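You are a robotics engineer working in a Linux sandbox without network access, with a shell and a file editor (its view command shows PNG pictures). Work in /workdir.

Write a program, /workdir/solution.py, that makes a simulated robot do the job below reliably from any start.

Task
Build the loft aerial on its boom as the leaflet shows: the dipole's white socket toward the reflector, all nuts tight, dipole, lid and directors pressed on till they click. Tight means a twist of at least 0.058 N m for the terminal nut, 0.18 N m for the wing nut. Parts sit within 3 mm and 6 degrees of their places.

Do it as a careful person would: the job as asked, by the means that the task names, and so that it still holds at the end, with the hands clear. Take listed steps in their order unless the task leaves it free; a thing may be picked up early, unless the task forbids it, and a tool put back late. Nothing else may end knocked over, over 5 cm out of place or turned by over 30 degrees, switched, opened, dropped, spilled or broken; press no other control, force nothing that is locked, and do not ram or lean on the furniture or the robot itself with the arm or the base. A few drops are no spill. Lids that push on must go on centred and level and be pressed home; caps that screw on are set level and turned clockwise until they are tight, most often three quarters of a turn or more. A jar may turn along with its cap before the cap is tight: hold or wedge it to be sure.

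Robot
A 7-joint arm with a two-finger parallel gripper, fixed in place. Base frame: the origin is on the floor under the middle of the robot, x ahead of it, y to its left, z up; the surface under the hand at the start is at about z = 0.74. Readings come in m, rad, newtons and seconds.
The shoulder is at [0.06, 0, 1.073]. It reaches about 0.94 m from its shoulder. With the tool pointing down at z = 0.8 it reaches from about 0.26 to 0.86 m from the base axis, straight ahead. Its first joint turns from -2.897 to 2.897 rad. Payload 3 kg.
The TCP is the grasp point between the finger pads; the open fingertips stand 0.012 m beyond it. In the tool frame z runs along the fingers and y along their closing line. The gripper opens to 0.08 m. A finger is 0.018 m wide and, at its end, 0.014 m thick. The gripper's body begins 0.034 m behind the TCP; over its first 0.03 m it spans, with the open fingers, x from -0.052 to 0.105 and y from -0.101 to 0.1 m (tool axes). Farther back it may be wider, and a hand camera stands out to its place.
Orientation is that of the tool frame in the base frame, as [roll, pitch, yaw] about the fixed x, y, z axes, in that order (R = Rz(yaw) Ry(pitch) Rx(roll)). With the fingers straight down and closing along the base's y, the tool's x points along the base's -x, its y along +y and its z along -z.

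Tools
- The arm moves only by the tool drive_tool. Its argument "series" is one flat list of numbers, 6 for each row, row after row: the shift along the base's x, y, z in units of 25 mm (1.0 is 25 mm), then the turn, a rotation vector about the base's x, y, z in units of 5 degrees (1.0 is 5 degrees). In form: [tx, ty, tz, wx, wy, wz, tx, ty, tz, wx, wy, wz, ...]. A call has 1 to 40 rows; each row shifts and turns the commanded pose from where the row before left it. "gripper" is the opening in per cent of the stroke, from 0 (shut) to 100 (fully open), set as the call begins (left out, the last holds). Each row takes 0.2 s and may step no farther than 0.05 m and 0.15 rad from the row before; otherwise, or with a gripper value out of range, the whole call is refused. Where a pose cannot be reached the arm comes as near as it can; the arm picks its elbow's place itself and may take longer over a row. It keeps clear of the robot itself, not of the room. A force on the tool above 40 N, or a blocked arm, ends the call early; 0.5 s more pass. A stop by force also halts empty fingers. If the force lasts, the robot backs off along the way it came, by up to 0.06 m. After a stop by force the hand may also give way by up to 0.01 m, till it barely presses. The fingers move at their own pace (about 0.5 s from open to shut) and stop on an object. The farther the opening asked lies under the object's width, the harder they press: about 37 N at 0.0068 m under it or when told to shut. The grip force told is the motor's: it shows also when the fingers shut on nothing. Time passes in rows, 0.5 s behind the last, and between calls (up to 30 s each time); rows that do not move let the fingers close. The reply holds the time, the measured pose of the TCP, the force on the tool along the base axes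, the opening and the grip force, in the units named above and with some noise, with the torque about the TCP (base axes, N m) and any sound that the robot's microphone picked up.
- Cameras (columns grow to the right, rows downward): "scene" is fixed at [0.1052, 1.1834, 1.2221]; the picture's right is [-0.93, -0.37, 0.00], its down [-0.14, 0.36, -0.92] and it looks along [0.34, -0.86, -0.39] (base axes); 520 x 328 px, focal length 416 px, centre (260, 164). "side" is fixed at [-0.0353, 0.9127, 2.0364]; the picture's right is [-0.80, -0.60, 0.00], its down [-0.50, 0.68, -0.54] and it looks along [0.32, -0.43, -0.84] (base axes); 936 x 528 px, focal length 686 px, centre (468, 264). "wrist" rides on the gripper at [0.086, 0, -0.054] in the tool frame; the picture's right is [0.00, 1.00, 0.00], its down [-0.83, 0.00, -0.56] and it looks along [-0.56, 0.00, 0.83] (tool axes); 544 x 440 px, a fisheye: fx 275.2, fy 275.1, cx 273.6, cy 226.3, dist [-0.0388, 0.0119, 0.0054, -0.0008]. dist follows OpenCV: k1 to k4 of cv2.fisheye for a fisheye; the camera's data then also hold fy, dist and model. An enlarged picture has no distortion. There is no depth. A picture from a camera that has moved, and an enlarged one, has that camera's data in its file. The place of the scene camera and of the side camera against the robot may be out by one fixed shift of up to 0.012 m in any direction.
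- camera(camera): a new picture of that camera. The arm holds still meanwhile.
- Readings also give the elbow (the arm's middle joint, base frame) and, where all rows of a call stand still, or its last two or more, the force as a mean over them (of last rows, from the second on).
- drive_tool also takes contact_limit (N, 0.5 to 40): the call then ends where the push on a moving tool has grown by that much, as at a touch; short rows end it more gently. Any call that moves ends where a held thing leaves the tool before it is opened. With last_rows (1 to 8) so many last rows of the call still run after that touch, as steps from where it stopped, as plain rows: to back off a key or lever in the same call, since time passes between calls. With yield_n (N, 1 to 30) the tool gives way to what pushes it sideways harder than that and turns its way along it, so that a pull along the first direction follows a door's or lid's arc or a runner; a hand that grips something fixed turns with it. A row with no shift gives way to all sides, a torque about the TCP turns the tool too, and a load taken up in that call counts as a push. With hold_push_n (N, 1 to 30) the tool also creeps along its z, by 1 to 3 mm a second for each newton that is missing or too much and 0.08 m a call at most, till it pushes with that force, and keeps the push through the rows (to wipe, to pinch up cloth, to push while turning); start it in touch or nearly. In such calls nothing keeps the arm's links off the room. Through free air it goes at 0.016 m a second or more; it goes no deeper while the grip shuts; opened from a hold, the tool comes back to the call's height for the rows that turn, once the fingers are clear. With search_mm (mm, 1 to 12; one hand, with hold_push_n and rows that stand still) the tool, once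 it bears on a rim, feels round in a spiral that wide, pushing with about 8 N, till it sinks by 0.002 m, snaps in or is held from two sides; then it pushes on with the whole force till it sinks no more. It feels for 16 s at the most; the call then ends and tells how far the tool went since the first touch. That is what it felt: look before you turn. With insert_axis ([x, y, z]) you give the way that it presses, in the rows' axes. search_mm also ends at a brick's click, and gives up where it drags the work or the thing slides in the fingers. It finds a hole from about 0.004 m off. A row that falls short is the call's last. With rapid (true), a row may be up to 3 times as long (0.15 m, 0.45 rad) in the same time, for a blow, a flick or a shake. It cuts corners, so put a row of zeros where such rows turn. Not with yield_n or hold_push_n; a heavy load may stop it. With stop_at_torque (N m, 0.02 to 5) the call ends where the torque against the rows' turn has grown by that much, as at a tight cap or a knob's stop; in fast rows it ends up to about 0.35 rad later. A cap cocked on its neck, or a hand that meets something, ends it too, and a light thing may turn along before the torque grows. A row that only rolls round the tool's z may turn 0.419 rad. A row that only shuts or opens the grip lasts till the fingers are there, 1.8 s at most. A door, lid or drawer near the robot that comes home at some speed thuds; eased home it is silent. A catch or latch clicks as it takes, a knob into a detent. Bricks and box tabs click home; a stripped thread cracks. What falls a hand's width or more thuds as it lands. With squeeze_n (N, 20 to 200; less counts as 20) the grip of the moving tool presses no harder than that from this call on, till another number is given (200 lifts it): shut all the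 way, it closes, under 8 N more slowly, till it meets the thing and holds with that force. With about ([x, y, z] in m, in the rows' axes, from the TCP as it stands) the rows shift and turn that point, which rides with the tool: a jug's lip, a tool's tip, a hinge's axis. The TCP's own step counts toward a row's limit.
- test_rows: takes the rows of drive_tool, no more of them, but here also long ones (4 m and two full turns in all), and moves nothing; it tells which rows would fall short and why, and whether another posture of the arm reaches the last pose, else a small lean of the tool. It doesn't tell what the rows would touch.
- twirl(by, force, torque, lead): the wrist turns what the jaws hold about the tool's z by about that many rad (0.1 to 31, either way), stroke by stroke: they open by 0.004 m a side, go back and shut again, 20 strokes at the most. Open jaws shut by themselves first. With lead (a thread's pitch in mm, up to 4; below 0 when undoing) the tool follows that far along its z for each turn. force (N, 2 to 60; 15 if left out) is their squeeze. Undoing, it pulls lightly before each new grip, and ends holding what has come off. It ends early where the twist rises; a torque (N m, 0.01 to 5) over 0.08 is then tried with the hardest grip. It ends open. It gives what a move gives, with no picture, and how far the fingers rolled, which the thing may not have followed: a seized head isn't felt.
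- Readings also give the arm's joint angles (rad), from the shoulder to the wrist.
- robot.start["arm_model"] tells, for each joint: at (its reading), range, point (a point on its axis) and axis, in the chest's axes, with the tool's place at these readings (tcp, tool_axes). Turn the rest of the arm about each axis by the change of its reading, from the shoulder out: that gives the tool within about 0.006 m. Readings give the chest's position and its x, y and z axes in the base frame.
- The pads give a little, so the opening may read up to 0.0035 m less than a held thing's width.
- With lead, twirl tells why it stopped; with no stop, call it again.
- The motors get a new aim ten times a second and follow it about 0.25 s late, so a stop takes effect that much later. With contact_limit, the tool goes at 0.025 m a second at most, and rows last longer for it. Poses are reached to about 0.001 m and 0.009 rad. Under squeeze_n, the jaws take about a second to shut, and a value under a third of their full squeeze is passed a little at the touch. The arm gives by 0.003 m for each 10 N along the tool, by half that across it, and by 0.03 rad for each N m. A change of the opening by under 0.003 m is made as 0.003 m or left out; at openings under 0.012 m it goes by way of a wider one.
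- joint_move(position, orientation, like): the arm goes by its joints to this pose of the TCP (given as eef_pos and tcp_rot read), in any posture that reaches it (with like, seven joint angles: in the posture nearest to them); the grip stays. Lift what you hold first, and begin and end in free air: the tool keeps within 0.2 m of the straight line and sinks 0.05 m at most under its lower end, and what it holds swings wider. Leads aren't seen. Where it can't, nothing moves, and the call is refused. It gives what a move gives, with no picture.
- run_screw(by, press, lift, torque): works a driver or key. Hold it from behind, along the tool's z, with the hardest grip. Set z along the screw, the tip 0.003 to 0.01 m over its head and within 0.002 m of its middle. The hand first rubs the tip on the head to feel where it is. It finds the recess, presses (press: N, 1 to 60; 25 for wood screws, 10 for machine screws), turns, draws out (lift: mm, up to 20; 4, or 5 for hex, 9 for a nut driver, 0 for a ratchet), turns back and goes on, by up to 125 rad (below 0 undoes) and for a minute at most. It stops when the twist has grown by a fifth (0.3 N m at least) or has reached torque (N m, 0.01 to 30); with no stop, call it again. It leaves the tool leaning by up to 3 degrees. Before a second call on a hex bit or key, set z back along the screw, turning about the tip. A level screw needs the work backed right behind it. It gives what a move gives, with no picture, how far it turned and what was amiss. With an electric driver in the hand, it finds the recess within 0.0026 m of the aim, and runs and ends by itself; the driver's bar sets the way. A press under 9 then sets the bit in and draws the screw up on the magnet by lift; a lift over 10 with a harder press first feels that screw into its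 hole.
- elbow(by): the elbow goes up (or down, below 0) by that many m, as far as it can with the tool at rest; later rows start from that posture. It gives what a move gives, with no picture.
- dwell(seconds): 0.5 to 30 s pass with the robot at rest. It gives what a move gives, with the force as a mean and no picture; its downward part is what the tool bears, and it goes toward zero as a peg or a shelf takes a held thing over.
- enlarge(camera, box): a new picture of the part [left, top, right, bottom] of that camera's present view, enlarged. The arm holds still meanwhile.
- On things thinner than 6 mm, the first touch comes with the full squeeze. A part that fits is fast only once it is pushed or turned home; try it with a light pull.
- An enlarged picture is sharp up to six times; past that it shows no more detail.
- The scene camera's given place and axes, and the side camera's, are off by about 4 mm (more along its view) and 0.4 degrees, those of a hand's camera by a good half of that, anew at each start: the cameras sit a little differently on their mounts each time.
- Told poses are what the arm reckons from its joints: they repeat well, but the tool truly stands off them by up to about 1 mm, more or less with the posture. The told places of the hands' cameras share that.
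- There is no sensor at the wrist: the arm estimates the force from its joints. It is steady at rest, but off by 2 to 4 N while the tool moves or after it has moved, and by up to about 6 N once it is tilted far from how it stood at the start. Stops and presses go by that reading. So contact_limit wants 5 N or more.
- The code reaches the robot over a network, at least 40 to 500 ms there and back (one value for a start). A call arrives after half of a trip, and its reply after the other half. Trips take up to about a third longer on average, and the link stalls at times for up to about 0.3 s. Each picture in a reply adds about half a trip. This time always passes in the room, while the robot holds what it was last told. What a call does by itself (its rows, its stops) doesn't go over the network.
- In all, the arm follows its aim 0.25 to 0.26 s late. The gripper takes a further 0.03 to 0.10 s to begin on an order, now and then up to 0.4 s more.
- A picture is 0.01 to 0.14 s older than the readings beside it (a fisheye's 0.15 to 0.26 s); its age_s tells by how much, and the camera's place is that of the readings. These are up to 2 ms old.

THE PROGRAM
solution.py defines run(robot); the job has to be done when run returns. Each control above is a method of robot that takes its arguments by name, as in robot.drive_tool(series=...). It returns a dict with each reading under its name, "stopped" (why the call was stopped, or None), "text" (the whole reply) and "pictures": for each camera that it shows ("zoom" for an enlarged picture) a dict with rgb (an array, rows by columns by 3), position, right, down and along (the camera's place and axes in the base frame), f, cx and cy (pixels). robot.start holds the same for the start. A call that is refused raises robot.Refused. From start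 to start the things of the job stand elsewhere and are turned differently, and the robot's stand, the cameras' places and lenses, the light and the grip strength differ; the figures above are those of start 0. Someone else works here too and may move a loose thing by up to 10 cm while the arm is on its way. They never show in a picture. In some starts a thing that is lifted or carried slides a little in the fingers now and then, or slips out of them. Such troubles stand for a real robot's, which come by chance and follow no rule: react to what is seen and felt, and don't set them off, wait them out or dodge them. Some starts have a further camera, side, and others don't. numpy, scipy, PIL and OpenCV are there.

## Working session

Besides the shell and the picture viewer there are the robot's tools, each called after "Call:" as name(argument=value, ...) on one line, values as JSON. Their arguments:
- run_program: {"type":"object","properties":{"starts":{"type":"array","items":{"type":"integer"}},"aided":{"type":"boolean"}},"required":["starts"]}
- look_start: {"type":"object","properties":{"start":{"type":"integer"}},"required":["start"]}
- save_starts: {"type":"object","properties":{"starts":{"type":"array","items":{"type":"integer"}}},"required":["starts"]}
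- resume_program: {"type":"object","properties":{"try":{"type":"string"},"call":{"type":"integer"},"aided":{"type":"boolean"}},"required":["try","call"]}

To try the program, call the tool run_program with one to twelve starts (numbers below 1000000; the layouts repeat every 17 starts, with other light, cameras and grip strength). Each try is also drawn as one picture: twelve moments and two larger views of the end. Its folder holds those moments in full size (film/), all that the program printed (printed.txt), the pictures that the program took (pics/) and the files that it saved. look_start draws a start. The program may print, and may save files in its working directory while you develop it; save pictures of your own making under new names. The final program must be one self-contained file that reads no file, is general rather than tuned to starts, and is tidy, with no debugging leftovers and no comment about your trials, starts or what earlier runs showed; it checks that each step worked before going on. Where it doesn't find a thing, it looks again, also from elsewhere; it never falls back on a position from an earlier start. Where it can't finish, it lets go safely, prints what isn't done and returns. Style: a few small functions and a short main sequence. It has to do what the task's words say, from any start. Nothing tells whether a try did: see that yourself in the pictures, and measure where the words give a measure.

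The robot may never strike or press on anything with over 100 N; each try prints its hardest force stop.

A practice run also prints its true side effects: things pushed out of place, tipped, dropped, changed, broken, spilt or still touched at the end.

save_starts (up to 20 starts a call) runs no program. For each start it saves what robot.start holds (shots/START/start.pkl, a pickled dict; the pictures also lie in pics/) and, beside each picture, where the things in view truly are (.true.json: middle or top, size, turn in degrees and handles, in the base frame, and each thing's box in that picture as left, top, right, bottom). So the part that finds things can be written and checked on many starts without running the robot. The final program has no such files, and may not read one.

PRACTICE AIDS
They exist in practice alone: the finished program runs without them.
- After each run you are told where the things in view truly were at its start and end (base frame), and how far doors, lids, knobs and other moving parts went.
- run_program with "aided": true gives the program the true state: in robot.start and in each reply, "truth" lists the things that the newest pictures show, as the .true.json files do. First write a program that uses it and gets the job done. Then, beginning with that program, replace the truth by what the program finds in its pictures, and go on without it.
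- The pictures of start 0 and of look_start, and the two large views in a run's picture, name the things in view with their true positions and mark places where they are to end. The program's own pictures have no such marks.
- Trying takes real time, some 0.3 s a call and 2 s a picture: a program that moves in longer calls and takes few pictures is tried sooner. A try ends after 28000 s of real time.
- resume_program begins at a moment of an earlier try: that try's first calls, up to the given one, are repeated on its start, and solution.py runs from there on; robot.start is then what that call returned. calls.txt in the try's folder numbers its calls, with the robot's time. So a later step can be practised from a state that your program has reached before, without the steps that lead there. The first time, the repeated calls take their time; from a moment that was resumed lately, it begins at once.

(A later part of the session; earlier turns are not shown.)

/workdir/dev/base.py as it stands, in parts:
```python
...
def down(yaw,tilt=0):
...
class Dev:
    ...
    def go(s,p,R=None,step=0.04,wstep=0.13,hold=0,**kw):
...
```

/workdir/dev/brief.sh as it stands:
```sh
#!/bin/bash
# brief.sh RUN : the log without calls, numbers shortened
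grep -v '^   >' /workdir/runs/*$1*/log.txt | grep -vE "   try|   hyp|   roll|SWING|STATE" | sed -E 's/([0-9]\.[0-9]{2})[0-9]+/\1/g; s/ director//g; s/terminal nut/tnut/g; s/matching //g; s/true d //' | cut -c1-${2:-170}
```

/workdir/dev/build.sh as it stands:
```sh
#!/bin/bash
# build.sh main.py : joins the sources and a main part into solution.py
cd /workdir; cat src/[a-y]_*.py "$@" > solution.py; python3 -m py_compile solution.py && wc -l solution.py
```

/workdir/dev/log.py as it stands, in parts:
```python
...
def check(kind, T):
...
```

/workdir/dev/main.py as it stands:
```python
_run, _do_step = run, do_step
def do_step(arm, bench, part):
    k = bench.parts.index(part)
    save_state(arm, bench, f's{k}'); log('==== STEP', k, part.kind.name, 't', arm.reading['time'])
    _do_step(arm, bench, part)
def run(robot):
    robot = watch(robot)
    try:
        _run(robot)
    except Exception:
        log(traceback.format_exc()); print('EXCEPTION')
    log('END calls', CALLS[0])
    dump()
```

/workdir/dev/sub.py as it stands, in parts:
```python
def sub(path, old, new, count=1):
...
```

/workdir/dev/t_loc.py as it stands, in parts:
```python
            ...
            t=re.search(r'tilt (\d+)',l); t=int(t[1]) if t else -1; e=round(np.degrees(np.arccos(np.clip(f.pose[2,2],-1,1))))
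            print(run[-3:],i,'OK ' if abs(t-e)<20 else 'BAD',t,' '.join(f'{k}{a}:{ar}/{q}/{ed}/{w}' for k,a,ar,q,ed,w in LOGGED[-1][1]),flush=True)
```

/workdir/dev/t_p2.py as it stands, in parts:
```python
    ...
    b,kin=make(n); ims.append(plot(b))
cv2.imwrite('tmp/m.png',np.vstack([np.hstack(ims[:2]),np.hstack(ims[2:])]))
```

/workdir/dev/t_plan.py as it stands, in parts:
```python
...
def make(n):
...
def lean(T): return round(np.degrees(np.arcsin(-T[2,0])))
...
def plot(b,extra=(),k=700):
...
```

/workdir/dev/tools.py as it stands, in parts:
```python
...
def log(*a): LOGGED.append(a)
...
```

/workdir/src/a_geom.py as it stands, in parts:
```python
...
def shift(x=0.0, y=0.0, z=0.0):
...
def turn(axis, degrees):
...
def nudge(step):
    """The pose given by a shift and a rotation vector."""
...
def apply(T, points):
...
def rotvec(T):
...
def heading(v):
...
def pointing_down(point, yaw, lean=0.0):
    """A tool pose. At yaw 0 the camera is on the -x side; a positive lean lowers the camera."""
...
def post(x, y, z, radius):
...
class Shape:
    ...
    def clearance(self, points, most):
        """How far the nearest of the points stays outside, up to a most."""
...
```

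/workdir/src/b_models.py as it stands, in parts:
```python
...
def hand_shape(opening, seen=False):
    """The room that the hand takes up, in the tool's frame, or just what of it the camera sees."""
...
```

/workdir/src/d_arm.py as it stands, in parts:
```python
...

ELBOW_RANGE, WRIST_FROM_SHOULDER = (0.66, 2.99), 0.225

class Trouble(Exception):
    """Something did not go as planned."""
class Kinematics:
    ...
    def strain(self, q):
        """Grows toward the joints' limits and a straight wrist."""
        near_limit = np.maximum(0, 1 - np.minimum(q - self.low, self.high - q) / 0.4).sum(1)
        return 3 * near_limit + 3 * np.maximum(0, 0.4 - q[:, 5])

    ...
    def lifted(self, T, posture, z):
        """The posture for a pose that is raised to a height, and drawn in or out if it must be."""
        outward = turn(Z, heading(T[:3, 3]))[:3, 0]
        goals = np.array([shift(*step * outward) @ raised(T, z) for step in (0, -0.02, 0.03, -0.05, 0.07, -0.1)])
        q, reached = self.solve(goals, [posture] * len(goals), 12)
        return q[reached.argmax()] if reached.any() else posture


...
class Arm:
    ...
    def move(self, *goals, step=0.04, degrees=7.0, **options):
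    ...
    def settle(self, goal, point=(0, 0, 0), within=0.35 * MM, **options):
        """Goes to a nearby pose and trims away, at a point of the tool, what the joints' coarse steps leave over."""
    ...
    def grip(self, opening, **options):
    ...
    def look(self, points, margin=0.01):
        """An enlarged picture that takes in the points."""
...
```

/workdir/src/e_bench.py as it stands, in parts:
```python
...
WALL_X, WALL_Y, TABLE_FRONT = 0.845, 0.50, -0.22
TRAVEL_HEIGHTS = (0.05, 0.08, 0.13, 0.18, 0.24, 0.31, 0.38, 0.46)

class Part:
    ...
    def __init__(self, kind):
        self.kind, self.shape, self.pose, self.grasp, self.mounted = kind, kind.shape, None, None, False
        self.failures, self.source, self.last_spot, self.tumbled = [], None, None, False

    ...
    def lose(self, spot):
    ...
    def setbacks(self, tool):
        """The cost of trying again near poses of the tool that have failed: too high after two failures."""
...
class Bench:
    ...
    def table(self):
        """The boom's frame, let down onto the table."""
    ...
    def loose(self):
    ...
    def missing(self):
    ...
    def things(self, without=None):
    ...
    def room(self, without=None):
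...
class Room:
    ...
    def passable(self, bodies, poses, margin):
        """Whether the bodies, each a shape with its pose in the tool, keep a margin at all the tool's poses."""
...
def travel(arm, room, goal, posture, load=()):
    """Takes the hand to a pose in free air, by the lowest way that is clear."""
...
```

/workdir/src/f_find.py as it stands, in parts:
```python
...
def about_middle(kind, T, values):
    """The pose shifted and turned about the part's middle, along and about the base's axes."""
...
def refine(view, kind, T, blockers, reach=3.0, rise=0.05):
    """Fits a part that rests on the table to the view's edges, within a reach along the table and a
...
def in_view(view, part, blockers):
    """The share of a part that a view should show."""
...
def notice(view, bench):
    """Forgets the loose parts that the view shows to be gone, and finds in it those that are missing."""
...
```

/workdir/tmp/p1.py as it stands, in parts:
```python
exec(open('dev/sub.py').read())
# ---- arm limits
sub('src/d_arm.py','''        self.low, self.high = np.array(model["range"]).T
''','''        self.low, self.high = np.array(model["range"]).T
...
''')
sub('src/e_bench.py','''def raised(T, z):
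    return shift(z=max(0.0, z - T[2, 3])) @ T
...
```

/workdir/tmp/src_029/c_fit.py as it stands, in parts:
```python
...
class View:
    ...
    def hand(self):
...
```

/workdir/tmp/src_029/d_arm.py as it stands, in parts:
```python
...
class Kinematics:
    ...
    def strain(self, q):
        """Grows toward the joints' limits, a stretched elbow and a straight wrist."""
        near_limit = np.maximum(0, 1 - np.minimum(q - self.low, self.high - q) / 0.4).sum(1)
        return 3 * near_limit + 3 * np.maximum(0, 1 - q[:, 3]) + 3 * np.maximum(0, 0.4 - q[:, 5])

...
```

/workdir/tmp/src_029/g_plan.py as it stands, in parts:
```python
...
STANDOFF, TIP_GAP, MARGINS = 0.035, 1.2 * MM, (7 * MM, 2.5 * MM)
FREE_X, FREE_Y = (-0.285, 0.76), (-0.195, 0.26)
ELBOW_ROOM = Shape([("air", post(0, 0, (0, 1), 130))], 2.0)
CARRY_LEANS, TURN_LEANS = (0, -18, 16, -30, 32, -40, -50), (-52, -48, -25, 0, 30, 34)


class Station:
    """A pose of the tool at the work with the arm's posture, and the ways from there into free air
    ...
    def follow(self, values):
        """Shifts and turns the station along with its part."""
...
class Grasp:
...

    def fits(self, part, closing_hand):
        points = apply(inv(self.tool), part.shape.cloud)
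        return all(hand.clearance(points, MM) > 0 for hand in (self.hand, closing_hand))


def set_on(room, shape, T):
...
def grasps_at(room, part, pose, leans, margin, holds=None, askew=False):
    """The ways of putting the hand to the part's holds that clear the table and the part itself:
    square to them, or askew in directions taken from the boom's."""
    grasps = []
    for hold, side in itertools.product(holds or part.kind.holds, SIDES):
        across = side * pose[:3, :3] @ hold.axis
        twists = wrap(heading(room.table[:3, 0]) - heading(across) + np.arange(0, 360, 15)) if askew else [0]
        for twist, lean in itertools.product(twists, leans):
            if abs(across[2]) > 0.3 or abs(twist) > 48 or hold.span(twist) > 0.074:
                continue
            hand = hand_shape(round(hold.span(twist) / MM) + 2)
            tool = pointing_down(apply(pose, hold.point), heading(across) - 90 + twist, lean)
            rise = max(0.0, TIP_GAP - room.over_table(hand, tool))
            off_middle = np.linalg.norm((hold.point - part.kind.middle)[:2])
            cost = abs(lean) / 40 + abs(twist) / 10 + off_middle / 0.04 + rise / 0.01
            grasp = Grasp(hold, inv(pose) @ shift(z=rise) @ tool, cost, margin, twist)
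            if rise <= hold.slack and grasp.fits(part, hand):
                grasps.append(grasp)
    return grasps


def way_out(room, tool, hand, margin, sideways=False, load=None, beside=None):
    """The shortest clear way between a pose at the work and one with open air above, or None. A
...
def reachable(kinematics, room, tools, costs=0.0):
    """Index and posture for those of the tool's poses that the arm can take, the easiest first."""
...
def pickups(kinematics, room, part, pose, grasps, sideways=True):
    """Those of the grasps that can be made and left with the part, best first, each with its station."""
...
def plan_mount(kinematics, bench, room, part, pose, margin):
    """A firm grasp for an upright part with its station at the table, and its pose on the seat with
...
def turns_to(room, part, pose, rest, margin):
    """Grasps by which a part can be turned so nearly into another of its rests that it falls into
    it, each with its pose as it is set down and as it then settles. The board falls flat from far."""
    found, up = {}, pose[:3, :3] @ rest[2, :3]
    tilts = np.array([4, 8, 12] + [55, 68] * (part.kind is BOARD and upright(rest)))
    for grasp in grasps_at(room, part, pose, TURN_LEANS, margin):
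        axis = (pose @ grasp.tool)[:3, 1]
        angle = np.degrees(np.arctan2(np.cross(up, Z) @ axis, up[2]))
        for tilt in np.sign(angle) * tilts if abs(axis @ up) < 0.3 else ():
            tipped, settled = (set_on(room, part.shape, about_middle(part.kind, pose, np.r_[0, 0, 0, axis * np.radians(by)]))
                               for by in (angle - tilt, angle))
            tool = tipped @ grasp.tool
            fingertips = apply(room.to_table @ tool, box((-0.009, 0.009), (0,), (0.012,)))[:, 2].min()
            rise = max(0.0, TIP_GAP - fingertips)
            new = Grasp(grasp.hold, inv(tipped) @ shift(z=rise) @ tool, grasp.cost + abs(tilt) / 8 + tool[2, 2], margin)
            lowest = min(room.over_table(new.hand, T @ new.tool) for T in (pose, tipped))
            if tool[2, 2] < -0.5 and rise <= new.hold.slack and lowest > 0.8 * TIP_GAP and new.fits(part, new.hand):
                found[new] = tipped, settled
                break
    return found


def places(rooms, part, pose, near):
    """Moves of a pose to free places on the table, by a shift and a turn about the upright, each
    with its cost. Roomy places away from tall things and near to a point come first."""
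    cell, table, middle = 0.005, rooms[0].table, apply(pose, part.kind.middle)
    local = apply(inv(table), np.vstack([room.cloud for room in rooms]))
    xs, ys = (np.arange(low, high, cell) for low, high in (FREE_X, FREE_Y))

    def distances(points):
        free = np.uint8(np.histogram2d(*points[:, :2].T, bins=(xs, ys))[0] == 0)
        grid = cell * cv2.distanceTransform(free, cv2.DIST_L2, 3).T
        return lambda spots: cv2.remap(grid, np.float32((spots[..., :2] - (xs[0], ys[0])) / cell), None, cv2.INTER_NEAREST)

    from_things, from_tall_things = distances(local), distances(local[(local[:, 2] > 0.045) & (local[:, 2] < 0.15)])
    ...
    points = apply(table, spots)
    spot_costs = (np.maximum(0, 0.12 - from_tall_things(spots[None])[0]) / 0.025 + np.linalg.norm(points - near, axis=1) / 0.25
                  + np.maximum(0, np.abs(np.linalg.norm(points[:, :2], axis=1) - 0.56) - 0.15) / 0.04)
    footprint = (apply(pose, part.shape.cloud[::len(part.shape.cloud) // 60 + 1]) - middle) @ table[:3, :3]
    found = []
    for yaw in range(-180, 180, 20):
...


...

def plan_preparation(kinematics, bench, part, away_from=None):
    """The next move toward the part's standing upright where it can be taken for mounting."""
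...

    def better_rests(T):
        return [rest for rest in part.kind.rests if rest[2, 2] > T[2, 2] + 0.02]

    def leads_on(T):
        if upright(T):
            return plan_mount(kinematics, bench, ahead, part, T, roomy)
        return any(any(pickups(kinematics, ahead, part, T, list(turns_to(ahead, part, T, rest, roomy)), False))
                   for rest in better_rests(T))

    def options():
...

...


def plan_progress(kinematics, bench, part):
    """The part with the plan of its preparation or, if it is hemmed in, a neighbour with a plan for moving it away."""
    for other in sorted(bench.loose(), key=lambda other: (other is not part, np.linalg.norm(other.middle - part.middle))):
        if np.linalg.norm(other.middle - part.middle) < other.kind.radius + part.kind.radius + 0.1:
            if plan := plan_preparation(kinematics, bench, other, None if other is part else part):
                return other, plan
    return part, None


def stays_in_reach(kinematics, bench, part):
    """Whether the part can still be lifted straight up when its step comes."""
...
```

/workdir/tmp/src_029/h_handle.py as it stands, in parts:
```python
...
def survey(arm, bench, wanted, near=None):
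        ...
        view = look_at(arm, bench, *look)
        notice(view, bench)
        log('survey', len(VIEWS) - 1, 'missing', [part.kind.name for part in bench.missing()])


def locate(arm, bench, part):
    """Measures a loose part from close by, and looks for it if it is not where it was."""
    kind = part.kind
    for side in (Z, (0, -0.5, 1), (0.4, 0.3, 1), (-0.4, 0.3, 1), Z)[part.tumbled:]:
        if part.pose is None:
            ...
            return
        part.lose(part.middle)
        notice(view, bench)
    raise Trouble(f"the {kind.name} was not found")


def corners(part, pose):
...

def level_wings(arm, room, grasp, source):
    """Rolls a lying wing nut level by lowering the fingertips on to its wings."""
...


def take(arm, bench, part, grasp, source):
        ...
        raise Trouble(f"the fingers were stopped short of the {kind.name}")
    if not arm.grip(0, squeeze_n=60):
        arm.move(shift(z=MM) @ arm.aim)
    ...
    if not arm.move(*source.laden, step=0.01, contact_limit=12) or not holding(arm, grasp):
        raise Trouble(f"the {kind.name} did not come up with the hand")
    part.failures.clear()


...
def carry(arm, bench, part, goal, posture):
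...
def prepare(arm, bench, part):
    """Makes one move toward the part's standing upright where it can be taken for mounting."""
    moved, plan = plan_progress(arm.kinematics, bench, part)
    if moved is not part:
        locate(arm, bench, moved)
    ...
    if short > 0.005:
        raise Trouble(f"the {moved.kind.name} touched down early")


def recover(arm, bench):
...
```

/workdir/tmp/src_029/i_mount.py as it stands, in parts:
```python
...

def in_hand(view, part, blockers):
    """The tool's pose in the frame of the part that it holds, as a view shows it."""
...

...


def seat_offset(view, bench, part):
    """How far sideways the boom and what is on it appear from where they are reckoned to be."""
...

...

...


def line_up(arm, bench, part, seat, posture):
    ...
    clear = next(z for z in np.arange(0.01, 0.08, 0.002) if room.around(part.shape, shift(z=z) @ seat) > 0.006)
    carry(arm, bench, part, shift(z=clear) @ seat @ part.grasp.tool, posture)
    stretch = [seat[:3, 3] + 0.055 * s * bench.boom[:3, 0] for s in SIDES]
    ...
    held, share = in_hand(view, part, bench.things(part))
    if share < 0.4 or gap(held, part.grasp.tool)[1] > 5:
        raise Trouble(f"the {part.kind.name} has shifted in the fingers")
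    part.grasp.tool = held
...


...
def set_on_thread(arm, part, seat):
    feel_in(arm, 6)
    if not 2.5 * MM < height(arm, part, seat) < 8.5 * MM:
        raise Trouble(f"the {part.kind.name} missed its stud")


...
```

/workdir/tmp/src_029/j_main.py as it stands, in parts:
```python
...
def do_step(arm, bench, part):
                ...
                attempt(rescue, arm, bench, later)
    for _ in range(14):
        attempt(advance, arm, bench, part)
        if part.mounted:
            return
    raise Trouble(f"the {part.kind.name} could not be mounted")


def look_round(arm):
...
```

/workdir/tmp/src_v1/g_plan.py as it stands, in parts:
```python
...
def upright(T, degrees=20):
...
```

```bash
cd /workdir && sed -i "s/f'{k}{a}:{ar}\/{q}\/{ed}\/{w}' for k,a,ar,q,ed,w in LOGGED\[-1\]\[1\])/f'{a}r{ro}:{ed}\/{w}' for k,a,ro,ar,q,ed,w in sorted(LOGGED[-1][1],key=lambda x:-x[-1])[:3])/" dev/t_loc.py && python3 dev/t_loc.py 029_start208,029_start209,029_start214,029_start215,029_start218,029_start219,029_start217,029_start211 "wing nut as wing" 7
```

```text
208 15 OK  90 90r0:0.97/2.3 90r18:0.81/1.6 90r-18:0.82/1.5
208 44 OK  90 90r-18:0.97/2.3 90r0:0.9/1.9 90r18:0.54/0.2
208 46 OK  90 90r-18:0.95/2.5 90r0:0.72/1.1
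209 15 OK  90 90r0:0.99/2.4 90r18:0.83/1.6 90r-18:0.79/1.4
209 27 OK  90 90r-18:0.93/2.2 90r18:0.91/1.9 90r0:0.79/1.2
209 30 OK  90 90r18:0.93/2.3 90r0:0.78/1.2 90r-18:0.66/0.8
209 32 OK  90 90r18:0.99/2.4 90r0:0.88/1.8 90r-18:0.57/0.3
209 35 OK  121 121r0:0.95/2.1 90r18:0.57/0.3 90r0:0.56/0.2
209 38 OK  121 121r0:0.91/2.2 90r0:0.51/0.0
209 41 OK  121 121r0:0.92/2.2 90r18:0.52/0.1 90r0:0.45/-0.2
214 15 OK  90 90r0:1.0/2.4 90r-18:0.84/1.7 90r18:0.83/1.6
214 26 OK  90 90r18:0.92/2.0 90r-18:0.91/2.0 90r0:0.86/1.5
214 47 OK  121 121r0:0.98/2.5 90r18:0.81/1.5 90r0:0.78/1.3
214 50 OK  121 121r0:0.98/2.6 90r0:0.8/1.4 90r18:0.79/1.3
214 53 OK  121 121r0:0.98/2.4 90r18:0.83/1.5 90r0:0.8/1.4
214 55 OK  121 90r0:0.99/2.5 121r0:0.99/2.5 90r-18:0.91/2.2
214 57 OK  0 0r0:0.93/1.2
215 23 OK  90 90r0:0.99/2.4 90r-18:0.97/2.2 90r18:0.67/0.7
215 25 OK  90 90r0:0.99/2.5 90r-18:0.93/2.1 90r18:0.67/0.8
215 27 OK  90 90r0:0.98/2.3 90r-18:0.94/2.1 90r18:0.66/0.7
215 30 OK  121 121r0:0.95/2.1 90r-18:0.56/0.2 90r0:0.49/-0.0
215 33 OK  121 121r0:0.95/2.3 90r-18:0.59/0.3 90r0:0.51/0.0
215 36 OK  121 121r0:0.95/2.2 90r-18:0.55/0.2 90r0:0.49/-0.0
215 38 OK  121 121r0:0.99/2.6 90r18:0.83/1.9 90r0:0.86/1.8
218 15 OK  90 90r0:0.99/2.4 90r-18:0.81/1.5 90r18:0.8/1.4
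218 18 OK  90 90r0:0.97/2.6 90r18:0.79/1.5 90r-18:0.64/0.6
218 21 OK  90 90r0:0.95/2.3 90r18:0.82/1.7 90r-18:0.64/0.6
218 24 OK  90 90r-18:0.9/1.9 90r0:0.64/0.5
218 31 OK  90 90r-18:0.92/1.9 90r0:0.64/0.4
218 34 OK  90 90r-18:0.9/1.9 90r0:0.61/0.4
218 37 OK  90 90r-18:0.92/2.1 90r0:0.62/0.5
219 26 OK  90 90r0:0.99/2.3 90r18:0.81/1.5 90r-18:0.77/1.3
219 28 OK  90 90r-18:0.9/2.1 90r18:0.89/2.0 90r0:0.77/1.1
219 31 OK  0 0r0:0.91/1.3 90r-18:0.56/0.2 121r0:0.6/0.2
217 37 OK  90 90r0:0.98/2.3 90r-18:0.83/1.6 90r18:0.8/1.5
217 39 OK  0 0r0:0.97/0.9
211 31 OK  90 90r0:0.99/2.2 90r-18:0.81/1.5 90r18:0.79/1.4
211 33 OK  0 0r0:0.9/0.7
211 37 OK  0 0r0:0.92/1.3
```

```bash
cd /workdir && cat > tmp/p2.py <<'E'
exec(open('dev/sub.py').read())
sub('src/e_bench.py','TRAVEL_HEIGHTS = (0.05, 0.08, 0.13, 0.18, 0.24, 0.31, 0.38, 0.46)','TRAVEL_HEIGHTS = np.array((0.05, 0.08, 0.13, 0.18, 0.24, 0.31, 0.38, 0.46))')
sub('src/e_bench.py','''self.failures, self.source, self.last_spot, self.tumbled = [], None, None, False''','''self.failures, self.source, self.last_spot, self.tumbled, self.vain_searches = [], None, None, False, 0''')
# ---- planner
sub('src/g_plan.py','''    def fits(self, part, closing_hand):
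        points = apply(inv(self.tool), part.shape.cloud)
        return all(hand.clearance(points, MM) > 0 for hand in (self.hand, closing_hand))
''','''    def fits(self, part, closing_hand):
        points = apply(inv(self.tool), part.shape.cloud)
        return self.hand.clearance(points, 2 * MM) > MM and closing_hand.clearance(points, MM) > 0
''')
sub('src/g_plan.py','if abs(across[2]) > 0.3 or','if abs(across[2]) > 0.15 or')
sub('src/g_plan.py','''    it, each with its pose as it is set down and as it then settles. The board falls flat from far."""
    found, up = {}, pose[:3, :3] @ rest[2, :3]
    tilts = np.array([4, 8, 12] + [55, 68] * (part.kind is BOARD and upright(rest)))
''','''    it, each with its pose as it is set down and as it then settles."""
    found, up = {}, pose[:3, :3] @ rest[2, :3]
    tilts = np.array((4, 8, 12) + RIGHTS_ITSELF_FROM.get(part.kind, ()) * upright(rest))
''')
sub('src/g_plan.py','''            tipped, settled = (set_on(room, part.shape, about_middle(part.kind, pose, np.r_[0, 0, 0, axis * np.radians(by)]))
                               for by in (angle - tilt, angle))
''','''            tipped = set_on(room, part.shape, about_middle(part.kind, pose, np.r_[0, 0, 0, axis * np.radians(angle - tilt)]))
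            pivot = min(apply(tipped, part.shape.corners), key=lambda corner: corner[2])
            settled = set_on(room, part.shape, shift(*pivot) @ turn(axis, tilt) @ shift(*-pivot) @ tipped)
''')
sub('src/g_plan.py','''            if tool[2, 2] < -0.5 and rise <= new.hold.slack and lowest > 0.8 * TIP_GAP and new.fits(part, new.hand):
''','''            falls_free = new.hand.clearance(apply(inv(tipped @ new.tool) @ settled, part.shape.cloud), MM) > 0.5 * MM
            if tool[2, 2] < -0.5 and rise <= new.hold.slack and lowest > 0.8 * TIP_GAP and new.fits(part, new.hand) and falls_free:
''')
sub('src/g_plan.py','''CARRY_LEANS, TURN_LEANS = (0, -18, 16, -30, 32, -40, -50), (-52, -48, -25, 0, 30, 34)
''','''CARRY_LEANS, TURN_LEANS = (0, -18, 16, -30, 32, -40, -50), (-52, -48, -25, 0, 30, 34)
RIGHTS_ITSELF_FROM = {BOARD: (55, 68), WING_NUT: (24, 35.5)}
''')
sub('src/g_plan.py','''                  + np.maximum(0, np.abs(np.linalg.norm(points[:, :2], axis=1) - 0.56) - 0.15) / 0.04)
''','''                  + np.maximum(0, np.abs(np.linalg.norm(points[:, :2], axis=1) - 0.56) - 0.15) / 0.04
                  + np.maximum(0, TABLE_FRONT + 0.08 - spots[:, 1]) / 0.012)
''')
sub('src/g_plan.py','''    """Moves of a pose to free places on the table, by a shift and a turn about the upright, each
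    with its cost. Roomy places away from tall things and near to a point come first."""''','''    """Moves of a pose to free places on the table, by a shift and a turn about the upright, each
    with its cost. Roomy places away from tall things and the table's edge, and near to a point, come first."""''')
sub('src/g_plan.py','''        return [rest for rest in part.kind.rests if rest[2, 2] > T[2, 2] + 0.02]

    def leads_on(T):
        if upright(T):
            return plan_mount(kinematics, bench, ahead, part, T, roomy)
''','''        return [rest for rest in part.kind.rests[:1 if part.kind is WING_NUT else None] if rest[2, 2] > T[2, 2] + 0.02]

    def leads_on(T):
        if upright(T):
            return plan_mount(kinematics, bench, ahead, part, T, roomy)
        T = on_wing_tips(ahead, T) if part.kind is WING_NUT else T
''')
sub('src/g_plan.py','''def plan_preparation(''','''def on_wing_tips(room, T):
    """The pose that a lying wing nut takes when its wings are pressed down."""
    rest = WING_NUT.rests[-1]
    return shift(*apply(T, WING_NUT.middle)[:2], room.table[2, 3]) @ turn(Z, heading(T[:3, 2]) - heading(rest[:3, 2])) @ rest


def plan_levelling(kinematics, room, part):
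    """A station with the fingertips just over the wings of a wing nut that has rolled on to one wing; or None."""
    if part.kind is WING_NUT and abs(part.pose[2, 0]) > 0.15:
        spot = np.r_[apply(part.pose, (0, 0, 0.0235))[:2], room.table[2, 3] + 0.018]
        tools = [pointing_down(spot, heading(part.pose[:3, 2]) + yaw) for yaw in (0, 180)]
        for i, posture in reachable(kinematics, room, tools, [part.setbacks(tool) for tool in tools]):
            if way := way_out(room, shift(z=0.01) @ tools[i], hand_shape(17), MARGINS[1], sideways=True):
                if room.passable([(hand_shape(17), np.eye(4))], [tools[i]], MARGINS[1]):
                    return Station(tools[i], posture, way, way)
    return None


def plan_preparation(''')
# ---- handling
sub('src/h_handle.py','''        notice(view, bench)
        log('survey', len(VIEWS) - 1, 'missing', [part.kind.name for part in bench.missing()])
''','''        notice(view, bench)
        log('survey', len(VIEWS) - 1, 'missing', [part.kind.name for part in bench.missing()])
    for part in wanted:
        part.vain_searches += part.pose is None
''')
sub('src/h_handle.py','''Z)[part.tumbled:]:''','''Z)[part.tumbled or kind is WING_NUT:]:''')
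sub('src/h_handle.py','''        part.lose(part.middle)
        notice(view, bench)
    raise''','''        part.lose(part.middle)
        part.tumbled = True
        notice(view, bench)
    raise''')
sub('src/h_handle.py',open('src/h_handle.py').read().split('def level_wings')[1].split('    if not arm.grip(0, squeeze_n=60):')[0].join(['def level_wings','']),'''def approach(arm, bench, part, station, opening):
    """Brings the hand to just above a part, looks at the part once more unless it is hidden from
    there, and corrects the station by what it sees."""
    bench.in_work, others = part, bench.things(part)
    part.failures.append(station.tool)
    arm.grip(opening)
    travel(arm, bench.room(), station.empty[-1], station.posture)
    view = arm.look(corners(part, part.pose), 0.006)
    if in_view(view, part, others) > 0.5:
        pose, share = refine(view, part.kind, part.pose, others, 2.0, 1.5)
        log('standoff', len(VIEWS) - 1, share, (pose - part.pose)[:3, 3] * 1000, gap(pose, part.pose)[1], check(part.kind, pose))
        if share < 0.5:
            raise Trouble(f"the {part.kind.name} is not where it was")
        change = pose @ inv(part.pose)
        station.follow(np.r_[(change @ station.tool - station.tool)[:2, 3], 0, rotvec(change)[2]])
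        part.pose = pose


def level_wings(arm, bench, part, station):
    """Presses both wings of a wing nut down, so that it lies level on their tips."""
    log('LEVEL')
    approach(arm, bench, part, station, 0.017)
    if arm.move(*station.empty[-2::-1], contact_limit=8):
        arm.move(shift(z=-1.5 * MM) @ station.tool, step=0.001, contact_limit=5)
    log('pressed', (arm.tool - station.tool)[:3, 3] * 1000)
    arm.move(*station.empty, contact_limit=12)
    part.pose = on_wing_tips(bench, part.pose)


def take(arm, bench, part, grasp, source):
    """Grips a part and lifts it."""
    approach(arm, bench, part, source, grasp.opening)
    kind, pose = part.kind, part.pose
    if arm.move(*source.empty[-2::-1], contact_limit=8):
        arm.settle(source.tool, contact_limit=8)
    if gap(arm.tool, source.tool)[0] > 2.5 * MM:
        arm.move(*source.empty[1:], contact_limit=12)
        raise Trouble(f"the fingers were stopped short of the {kind.name}")
''')
sub('src/h_handle.py','''        raise Trouble(f"the {kind.name} did not come up with the hand")
    part.failures.clear()
''','''        raise Trouble(f"the {kind.name} did not come up with the hand")
''')
sub('src/h_handle.py','''    moved, plan = plan_progress(arm.kinematics, bench, part)
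''','''    if station := plan_levelling(arm.kinematics, bench.room(part), part):
        return level_wings(arm, bench, part, station)
    moved, plan = plan_progress(arm.kinematics, bench, part)
''')
sub('src/h_handle.py','''        raise Trouble(f"the {moved.kind.name} touched down early")
''','''        raise Trouble(f"the {moved.kind.name} touched down early")
    moved.failures.clear()
''')
sub('src/j_main.py','''        if part.mounted:
            return
''','''        if part.mounted:
            return
        if part.vain_searches > 2:
            break
''')
sub('src/j_main.py','for _ in range(14):','for _ in range(20):')
# ---- in hand
sub('src/i_mount.py',open('src/i_mount.py').read().split('def in_hand')[1].split('def seat_offset')[0].join(['def in_hand','']),'''SLIDES = ([shift(z=z * MM) for z in (0, 4, 8, 12, 16)] + [shift(x=x * MM) for x in (-8, -4, 4, 8)]
          + [turn(Y, angle) for angle in (-12, -6, 6, 12)])


def in_hand(view, part, blockers):
    """The tool's pose in the frame of the part that it holds, as a view shows it, and the share of
    the part's edges that bear this out. The part may have slid."""
    def fitted(slide):
        def pose(values):
            return view.tool @ slide @ nudge(values) @ inv(part.grasp.tool)

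        spread = (1.0 * MM, 0.4 * MM, 0.8 * MM, 0.008, 0.01, 0.012)
        values, share = fit(lambda at: [(view, part.shape, pose(at), view.hand() + blockers)], spread, (1.5, 0.8, 0.4, 0.2))
        return inv(pose(values)) @ view.tool, share

    fits = [fitted(slide) for slide in SLIDES]
    held, share = max(fits, key=lambda found: found[1] + 0.1 * (found is fits[0]))
    log('in hand', len(VIEWS) - 1, part.kind.name, share, (inv(held) @ part.grasp.tool)[:3, 3] * 1000, np.degrees(rotvec(inv(held) @ part.grasp.tool)), check(part.kind, view.tool @ inv(held)), [round(f[1], 2) for f in fits] if fits[0][1] < max(f[1] for f in fits) - 0.03 else '')
    return held, share


''')
sub('src/i_mount.py','''    carry(arm, bench, part, shift(z=clear) @ seat''','''    carry(arm, bench, part, shift(z=clear + 0.01) @ seat''')
sub('src/i_mount.py','''    if share < 0.4 or gap(held, part.grasp.tool)[1] > 5:
''','''    distance, angle = gap(held, part.grasp.tool)
    if share < 0.45 or distance > 4.5 * MM or angle > 3:
''')
sub('src/i_mount.py','8.5 * MM','9.6 * MM')
E
python3 tmp/p2.py && sed -i 's/^def on_wing_tips(room, T):/def on_wing_tips(table, T):/; s/\[:2\], room.table\[2, 3\]) @ turn(Z, heading(T/[:2], table[2, 3]) @ turn(Z, heading(T/; s/on_wing_tips(ahead, T)/on_wing_tips(bench.table, T)/' src/g_plan.py && sed -i 's/on_wing_tips(bench, part.pose)/on_wing_tips(bench.table, part.pose)/' src/h_handle.py && (python3 dev/t_plan.py "range(0,9)" v > tmp/o1 2>&1 & python3 dev/t_plan.py "range(9,17)" v > tmp/o2 2>&1; wait; cat tmp/o1 tmp/o2 | sed 's/early:/e:/g; s/ h\([0-9]\)/h\1/g' | cut -c1-420)
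```

```text
0 True 18 21 e:dip2(-30>-30h2 side59) e:ter4(0>0h7 tight) e:ter5(-18>-18h6 tw-35) e:lid6(-30>-30h1) e:red7(-18>-18h9 side30) e:blu13(-30>-30h13) ref0(16>16h1) win1(0>0h3 tight tw15) win1(-52>33h1) ter4(0>0h7) ter4(34>-48h6) ter5(34>-48h6) red7(-52>34h2) red8(34>-52h2) yel10(32>32h5) yel10(34>-52h2) blu11(-40>-40h3) blu13(34>-52h2)
1 True 14 9 e:dip2(-50>-50h10) e:mat3(-18>-18h0) e:lid6(-50>-50h1 side19 tight) e:blu13(34>-52h2 tight) ref0(-18>-18h0) win1(0>0h2) win1(34>-49h1) ter4(-52>34h6) ter5(34>-48h6) red8(0>0h7 side29) red8(-52>34h2) yel9(-48>34h2 tight) yel10(34>-52h2 tight) blu11(-52>34h2)
2 True 15 9 e:mat3(0>0h1) e:lid6(0>0h0) e:yel10(0>0h15 side29) e:blu13(-40>-40h2 tight tw-40) ref0(16>16h0) win1(34>-49h1) ter4(-52>34h6 side19) ter5(-18>-18h7) ter5(-48>34h6) red7(34>-52h2) red8(0>0h5) red8(-52>34h2) yel10(34>-52h2) blu12(34>-52h2) blu13(34>-52h2)
3 True 19 10 e:mat3(0>0h0) e:ter5(30>-48h6) e:lid6(0>0h0) e:yel10(-52>34h2 side19 tight) ref0(16>16h1) win1(0>0h4) win1(-48>35h1) dip2(0>0h1) ter4(0>0h7) ter4(30>-48h6) red7(34>-52h2) red8(0>0h7) red8(34>-52h2) yel9(34>-52h2) blu11(34>-52h2) blu12(0>0h13) blu12(34>-52h2) blu13(-30>-30h11 side30) blu13(34>-52h2)
4 True 16 9 e:win1(0>-50h1) e:dip2(0>0h0) e:ter5(-30>-30h6 side12 tight tw39) e:blu13(0>0h7 side29) mat3(16>16h0) ter4(34>-48h6 tight) ter5(34>-48h6 tight) lid6(16>16h1) red7(0>0h5) red7(34>-52h2) yel9(34>-52h2) yel10(-18>-18h4) yel10(34>-52h2) blu11(34>-52h2) blu12(-18>-18h14) blu13(-52>34h2)
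5 True 14 7 e:win1(0>0h4) e:dip2(16>16h0) e:mat3(-18>-18h0 tw-14) e:blu13(-52>34h2 tight) win1(0>-52h1) ter4(34>-48h6 tight) ter5(-40>-40h7 side16) ter5(34>-48h6) lid6(-18>-18h1 side7) red7(-52>34h2) red8(0>0h4) red8(34>-52h2) blu11(34>-52h2) blu12(34>-52h2)
6 True 17 9 e:dip2(0>0h0) ref0(16>16h1) win1(0>0h3) win1(34>-49h1) ter4(0>0h6) ter4(34>-48h6) ter5(-30>-30h6) ter5(-52>34h6) lid6(0>0h3) red7(34>-52h2) red8(0>0h15 side29) red8(-48>34h2) yel9(-52>34h2) yel10(34>-52h2) blu12(34>-52h2) blu13(16>16h2) blu13(34>-52h2)
7 True 19 22 e:dip2(-18>-18h0 side7) e:mat3(-18>-18h1 tight) e:lid6(-40>-40h0 side16 tw25) e:blu13(16>16h11 side99 tight tw-21) win1(30>-52h1) ter4(0>0h7) ter4(30>-48h6) ter5(0>0h6) ter5(-52>34h6) red7(34>-52h2) red8(0>0h2) red8(34>-52h2) yel9(0>0h4) yel9(34>-52h2) yel10(34>-52h2 tight) blu11(0>0h4) blu11(34>-52h2) blu12(34>-52h2) blu13(34>-52h2)
8 True 19 9 e:win1(34>-49h1) e:mat3(16>16h1) e:ter5(30>-48h6) e:lid6(0>0h1) e:yel10(-40>-40h2 side16) ref0(-18>-18h0) ter4(-18>-18h7) ter4(30>-48h6) red7(34>-52h2) red8(16>16h9) red8(34>-52h2) yel9(-52>34h2) yel10(34>-52h2) blu11(0>0h5) blu11(-48>34h2) blu12(-30>-30h5) blu12(-48>34h2) blu13(-30>-30h13) blu13(34>-52h2)
9 True 15 9 e:dip2(16>16h0) e:mat3(-18>-18h0 tight) e:ter5(16>16h7 side6) e:lid6(-50>-50h0) e:yel10(-18>-18h11 side29 tight) e:blu13(-18>-18h5 tight) win1(34>-49h1) ter4(34>-48h6 tight) ter5(34>-48h6) red7(34>-52h2) red8(34>-52h2) yel10(34>-52h2) blu12(16>16h7) blu12(34>-52h2) blu13(34>-52h2)
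10 True 13 7 e:win1(-18>-18h4 tw-13) e:dip2(-18>-18h0 side7) e:ter5(-18>-18h6 tw21) e:lid6(0>0h0) win1(34>-49h1) ter4(34>-48h6) ter5(-52>34h6) red7(34>-52h2) yel9(34>-52h2) blu12(-18>-18h4) blu12(34>-52h2) blu13(0>0h9) blu13(34>-52h2)
11 True 17 11 e:dip2(-30>-30h2 side60) e:ter5(-18>-18h7 tw43) win1(32>32h2) win1(-48>34h1) ter4(-30>-30h7) ter4(34>-48h6) ter5(30>-48h6) lid6(0>0h1) red7(-30>-30h15) red7(34>-52h2) yel10(0>0h4) yel10(34>-52h2) blu11(34>-52h2) blu12(0>0h4) blu12(34>-52h2) blu13(0>0h11) blu13(34>-52h2)
12 True 15 10 e:win1(-18>-18h1 tight tw-14) e:lid6(16>16h0) win1(-48>34h1) mat3(-50>-50h0 side19) ter4(34>-48h6 tight) ter5(0>0h6) ter5(34>-48h6) red7(34>-52h2) red8(0>0h4) red8(34>-52h2) yel10(0>0h9) yel10(34>-52h2) blu11(34>-52h2) blu13(0>0h9) blu13(34>-52h2)
13 False 24 19 e:dip2(-18>-18h4 side7 tight) e:mat3(-18>-18h0) e:ter5(-18>-18h7) e:lid6(0>0h1) !!other:e:yel9(-52>34h2 tight) e:blu13(16>16h2 tight) ref0(32>32h3) win1(-48>35h1) !!other:e:ter5(0>0h7) ter4(0>0h6) ter4(34>-48h6) ter5(-52>34h6 side19) !!other:yel9(0>0h0) !!other:blu13(0>0h4) !!other:blu13(34>-52h2) !!other:yel9(0>0h0) !!other:yel9(0>0h0) !!other:yel9(0>0h0) !!other:yel9(0>0h0) !!NOMOUNT red director red
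14 True 17 8 e:win1(-30>-30h4 side12 tight) e:ter5(-18>-18h6 tight) ref0(16>16h0) win1(34>-48h1) ter4(16>16h6) ter4(34>-48h6) ter5(30>-48h6) lid6(-30>-30h0) red7(0>0h5) red7(-52>34h2) red8(34>-52h2) yel9(34>-52h2) yel10(-48>34h2 tight) blu11(34>-52h2) blu12(34>-52h2) blu13(-40>-40h17 side16) blu13(34>-52h2)
15 True 16 9 e:dip2(-18>-18h2) e:lid6(-30>-30h1 side12 tight tw-7) ref0(32>32h1) win1(0>-50h1) mat3(0>0h1) ter4(0>0h6) ter4(34>-48h6) ter5(0>0h6) ter5(-48>34h6) red8(-48>34h2) yel9(34>-52h2) yel10(34>-52h2) blu11(16>16h2) blu11(-52>34h2) blu13(-30>-30h5) blu13(-48>34h2)
16 True 18 9 e:mat3(-18>-18h0 tw34) e:lid6(0>0h2) e:blu13(-18>-18h13 side29) ref0(-18>-18h0) win1(30>-51h1) ter4(32>32h6 side30) ter4(30>-48h6) ter5(-30>-30h7) ter5(34>-48h6) red8(34>-52h2) yel9(0>0h5) yel9(34>-52h2) yel10(16>16h2) yel10(34>-52h2) blu11(34>-52h2) blu12(-30>-30h11) blu12(34>-52h2) blu13(-52>34h2)
```

```bash
cd /workdir && cat > tmp/a.py <<'E'
sys=__import__('sys'); sys.argv=['x']; __name__='x'
exec(open('dev/t_plan.py').read())
b,kin=make(13)
for p in b.parts[7:]: print(p.kind.name,p.middle.round(3),np.linalg.norm(p.middle[:2]-(0.06,0)).round(3),upright(p.pose),apply(inv(b.table),p.middle).round(3))
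for n in range(17):
    b,kin=make(n); print(n,max((np.linalg.norm(p.middle[:2]-(0.06,0)).round(3),p.kind.name) for p in b.parts),end='; ')
b,kin=make(13)
cv2.imwrite('tmp/m.png',plot(b))
p=b.parts[7]; room=b.room(p)
for lo in (0.66,0.6,0.55,0.5):
    kin.low[3]=lo
    G=grasps_at(room,p,p.pose,CARRY_LEANS,MARGINS[1])
    R=list(reachable(kin,room,[p.pose@g.tool for g in G])); P=list(pickups(kin,room,p,p.pose,G))
    print('\n',lo,len(G),len(R),len(P),[(p.kind.holds.index(g.hold),lean(s.tool),s.posture[3].round(2)) for g,s in P][:8])
E
python3 tmp/a.py; dev/brief.sh 029_start217 120 | grep -A3 "PREP red" | head -12
```

```text
red director [ 0.89 -0.32  0.75] 0.889 False [0.686 0.171 0.01 ]
red director [0.655 0.015 0.75 ] 0.595 False [ 0.351 -0.064  0.01 ]
yellow director [ 0.785 -0.304  0.75 ] 0.787 False [0.669 0.067 0.01 ]
yellow director [ 0.554 -0.253  0.75 ] 0.555 False [ 0.619 -0.165  0.01 ]
blue director [ 0.605 -0.187  0.755] 0.577 True [ 0.553 -0.114  0.014]
blue director [ 0.721 -0.118  0.75 ] 0.671 False [0.483 0.002 0.01 ]
blue director [0.779 0.12  0.75 ] 0.729 False [0.246 0.06  0.01 ]
0 (np.float64(0.819), 'reflector'); 1 (np.float64(0.834), 'reflector'); 2 (np.float64(0.876), 'blue director'); 3 (np.float64(0.826), 'reflector'); 4 (np.float64(0.808), 'reflector'); 5 (np.float64(0.786), 'dipole'); 6 (np.float64(0.791), 'reflector'); 7 (np.float64(0.778), 'terminal nut'); 8 (np.float64(0.843), 'red director'); 9 (np.float64(0.701), 'reflector'); 10 (np.float64(0.829), 'reflector'); 11 (np.float64(0.862), 'red director'); 12 (np.float64(0.76), 'red director'); 13 (np.float64(0.913), 'reflector'); 14 (np.float64(0.82), 'reflector'); 15 (np.float64(0.83), 'reflector'); 16 (np.float64(0.828), 'reflector'); 
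 0.66 87 0 0 []

 0.6 87 1 1 [(2, -50, np.float64(0.66))]

 0.55 87 2 2 [(2, -40, np.float64(0.58)), (2, -50, np.float64(0.66))]

 0.5 87 2 2 [(2, -40, np.float64(0.58)), (2, -50, np.float64(0.66))]
PREP red hold 17 twist 0 margin 0.00 lean -40.0 -40.0 to [0.27, -0.13] tilt [90.0, 90.0]
standoff 70 0.93 [-0.63, 1.41, 0.0] 0.02 [[-1.0, 3.0, 0.2] tilt 90 yaw 34.0 vs 34.2]
gripped 6.7 8.0 [0.23, 0.08, -0.12]
down [-0.28, -0.00, -0.42]
--
PREP red hold 2 twist 0 margin 0.00 lean 30.0 -52.0 to [0.23, -0.15] tilt [90.0, 0.0]
standoff 72 0.95 [0.42, -0.19, 0.0] 0.51 [[-1.1, -0.4, 0.2] tilt 90 yaw 154.0 vs 154.1]
gripped 23.7 23.8 [0.29, -0.09, -0.24]
down [0.39, 0.35, 0.34]
--
PREP red hold 2 twist 0 margin 0.00 lean 34.0 -52.0 to [0.21, -0.13] tilt [90.0, 0.0]
standoff 74 0.86 [-0.02, 0.07, 0.0] 1.29 [[-0.8, 1.3, 0.2] tilt 90 yaw -26.0 vs -26.1]
```

View /workdir/tmp/m.png

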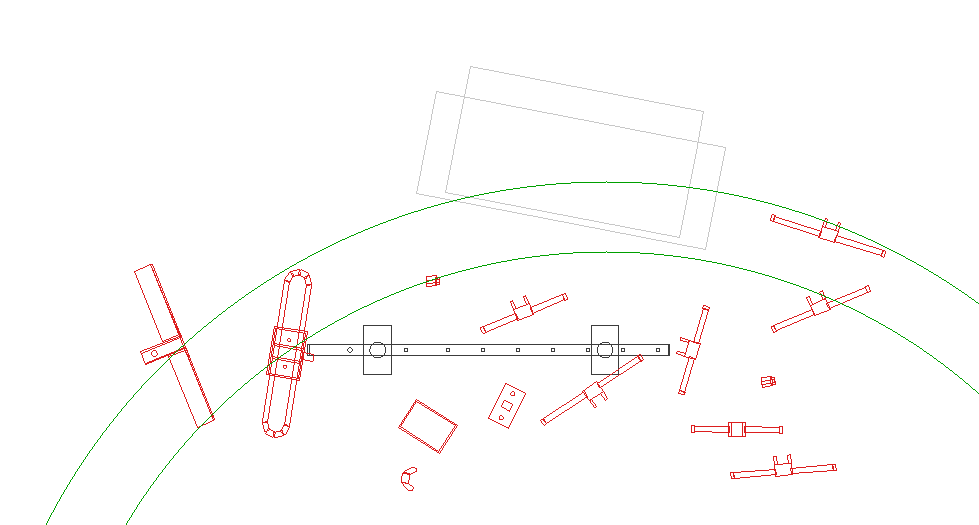

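```bash
cd /workdir && cat > dev/e11.py <<'E'
def run(robot):
    d = Dev(robot)
    for yaw, lean, z in ((0, 0, 0.95), (0, -40, 0.95), (90, 30, 0.95), (0, -50, 1.1)):
        u = np.array([np.cos(-0.35), np.sin(-0.35), 0]); R = down(-20 + yaw, lean)
        d.go(u * 0.6 + [0, 0, z + 0.15], R)
        r = 0.6
        for step in (0.02, 0.002):
            while True:
                r += step; d.go(u * r + [0, 0, z + 0.15], R)
                if 'out of reach' in d.r['text'] or d.r['stopped']: break
                q = d.r['joint angles']
            r -= step
        print(yaw, lean, round(r, 3), q, d.r['joint angles'], d.r['text'].split('\n')[-1][-120:])
        d.go(u * 0.6 + [0, 0, z + 0.15], R)
E
cat dev/base.py dev/e11.py > solution.py
```

```text
(no output)
```

Call:
run_program(starts=[13], aided=true)

```text
start 13: the program ran to its end; ended at 60 s after 50 calls; force stops 0; side effects: none; picture: runs/032_start13/film.png
truly, at the start (base frame, m): matching board middle [0.64, 0.139, 0.747], turned -116.0 degrees; reflector screen middle [0.721, 0.631, 0.785], turned 112.0 degrees; long director middle [0.656, 0.012, 0.75], turned 34.0 degrees; long director middle [0.891, -0.323, 0.75], turned 162.0 degrees; medium director middle [0.553, -0.255, 0.75], turned -176.0 degrees; medium director middle [0.786, -0.307, 0.75], turned -157.0 degrees; short director middle [0.605, -0.19, 0.754], turned 0.0 degrees; short director middle [0.781, 0.118, 0.75], turned -158.0 degrees; short director middle [0.721, -0.12, 0.75], turned -106.0 degrees; folded dipole middle [0.715, 0.447, 0.758], turned 81.0 degrees; terminal nut middle [0.818, 0.244, 0.747], turned -174.0 degrees; terminal nut middle [0.674, -0.234, 0.747], turned -171.0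 degrees; junction lid middle [0.611, 0.252, 0.755], turned 147.0 degrees; wing nut middle [0.536, 0.28, 0.747], turned -10.0 degrees
truly, at the end (base frame, m): matching board middle [0.64, 0.139, 0.747], turned -116.0 degrees; reflector screen middle [0.721, 0.631, 0.785], turned 112.0 degrees; long director middle [0.656, 0.012, 0.75], turned 34.0 degrees; long director middle [0.891, -0.323, 0.75], turned 162.0 degrees; medium director middle [0.553, -0.255, 0.75], turned -176.0 degrees; medium director middle [0.786, -0.307, 0.75], turned -157.0 degrees; short director middle [0.605, -0.19, 0.754], turned 0.0 degrees; short director middle [0.781, 0.118, 0.75], turned -158.0 degrees; short director middle [0.721, -0.12, 0.75], turned -106.0 degrees; folded dipole middle [0.715, 0.447, 0.758], turned 81.0 degrees; terminal nut middle [0.818, 0.244, 0.747], turned -174.0 degrees; terminal nut middle [0.674, -0.234, 0.747], turned -171.0 degrees; junction lid middle [0.611, 0.252, 0.755], turned 147.0 degrees; wing nut middle [0.536, 0.28, 0.747], turned -10.0 degrees
0 0 0.826 [-0.332, 1.007, -0.171, 0.435, 0.152, 1.707, -0.059] [-0.332, 1.005, -0.171, 0.436, 0.152, 1.707, -0.059] chest axes: [[1.0, 0.0, 0.0], [0.0, 1.0, 0.0], [0.0, 0.0, 1.0]]
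0 -40 0.668 [-0.36, 0.986, -0.052, 0.443, 0.007, 2.416, -0.056] [-0.36, 0.988, -0.052, 0.44, 0.007, 2.416, -0.056] chest axes: [[1.0, 0.0, 0.0], [0.0, 1.0, 0.0], [0.0, 0.0, 1.0]]
90 30 0.824 [-0.55, 1.007, 0.098, 0.492, 0.438, 1.714, -1.665] [-0.546, 1.026, 0.096, 0.457, 0.438, 1.728, -1.658] chest axes: [[1.0, 0.0, 0.0], [0.0, 1.0, 0.0], [0.0, 0.0, 1.0]]
0 -50 0.6 [-0.55, 1.007, 0.098, 0.492, 0.438, 1.714, -1.665] [-0.347, 0.749, -0.052, 0.517, -0.035, 2.615, -0.283] chest axes: [[1.0, 0.0, 0.0], [0.0, 1.0, 0.0], [0.0, 0.0, 1.0]]
```

```bash
cd /workdir && cat > tmp/p3.py <<'E'
exec(open('dev/sub.py').read())
sub('src/d_arm.py','(0.66, 2.99)','(0.52, 2.99)')
sub('src/d_arm.py','''        """Grows toward the joints' limits and a straight wrist."""''','''        """Grows toward the joints' limits, a stretched elbow and a straight wrist."""''')
sub('src/d_arm.py','''3 * near_limit + 3''','''3 * near_limit + 3 * np.maximum(0, 1 - q[:, 3]) + 3''')
sub('src/d_arm.py','''        return q[reached.argmax()]''','''        reached &= q[:, 3] > min(0.75, posture[3] - 0.01)
        return q[reached.argmax()]''')
sub('src/g_plan.py',open('src/g_plan.py').read().split('def plan_progress')[1].split('def stays_in_reach')[0].join(['def plan_progress','']),'''def plan_progress(kinematics, bench, part):
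    """The part with the plan of its preparation or, if it is hemmed in, a neighbour with a plan for moving it away."""
    gaps = {other: cKDTree(apply(other.pose, other.shape.cloud)).query(part.middle)[0] for other in bench.loose()}
    for other in sorted(gaps, key=lambda other: (other is not part, gaps[other])):
        if gaps[other] < ELBOW_ROOM.high[0] and (plan := plan_preparation(kinematics, bench, other, None if other is part else part)):
            return other, plan
    return part, None


''')
sub('src/g_plan.py','''post(0, 0, (0, 1), 130)''','''post(0, 0, (0, 1), 140)''')
E
python3 tmp/p3.py; (python3 dev/t_plan.py "range(0,9)" > tmp/o1 2>&1 & python3 dev/t_plan.py "range(9,17)" > tmp/o2 2>&1; wait; cat tmp/o1 tmp/o2 | sed 's/early:/e:/g; s/ h\([0-9]\)/h\1/g' | cut -c1-300)
```

```text
0 True 18 22 
1 True 13 8 
2 True 14 9 
3 True 19 10 
4 True 16 8 
5 True 14 7 
6 True 17 9 
7 True 19 23 
8 True 19 9 
9 True 15 9 
10 True 13 7 
11 True 17 11 
12 True 15 9 
13 True 17 17 
14 True 16 8 
15 True 16 10 
16 True 17 9 
```

```bash
cd /workdir && dev/build.sh dev/log.py dev/main.py && python3 -c "import solution" && rm -f log.txt && python3 -m pyflakes solution.py 2>/dev/null | head; echo built
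```

```text
1812 solution.py
built
```

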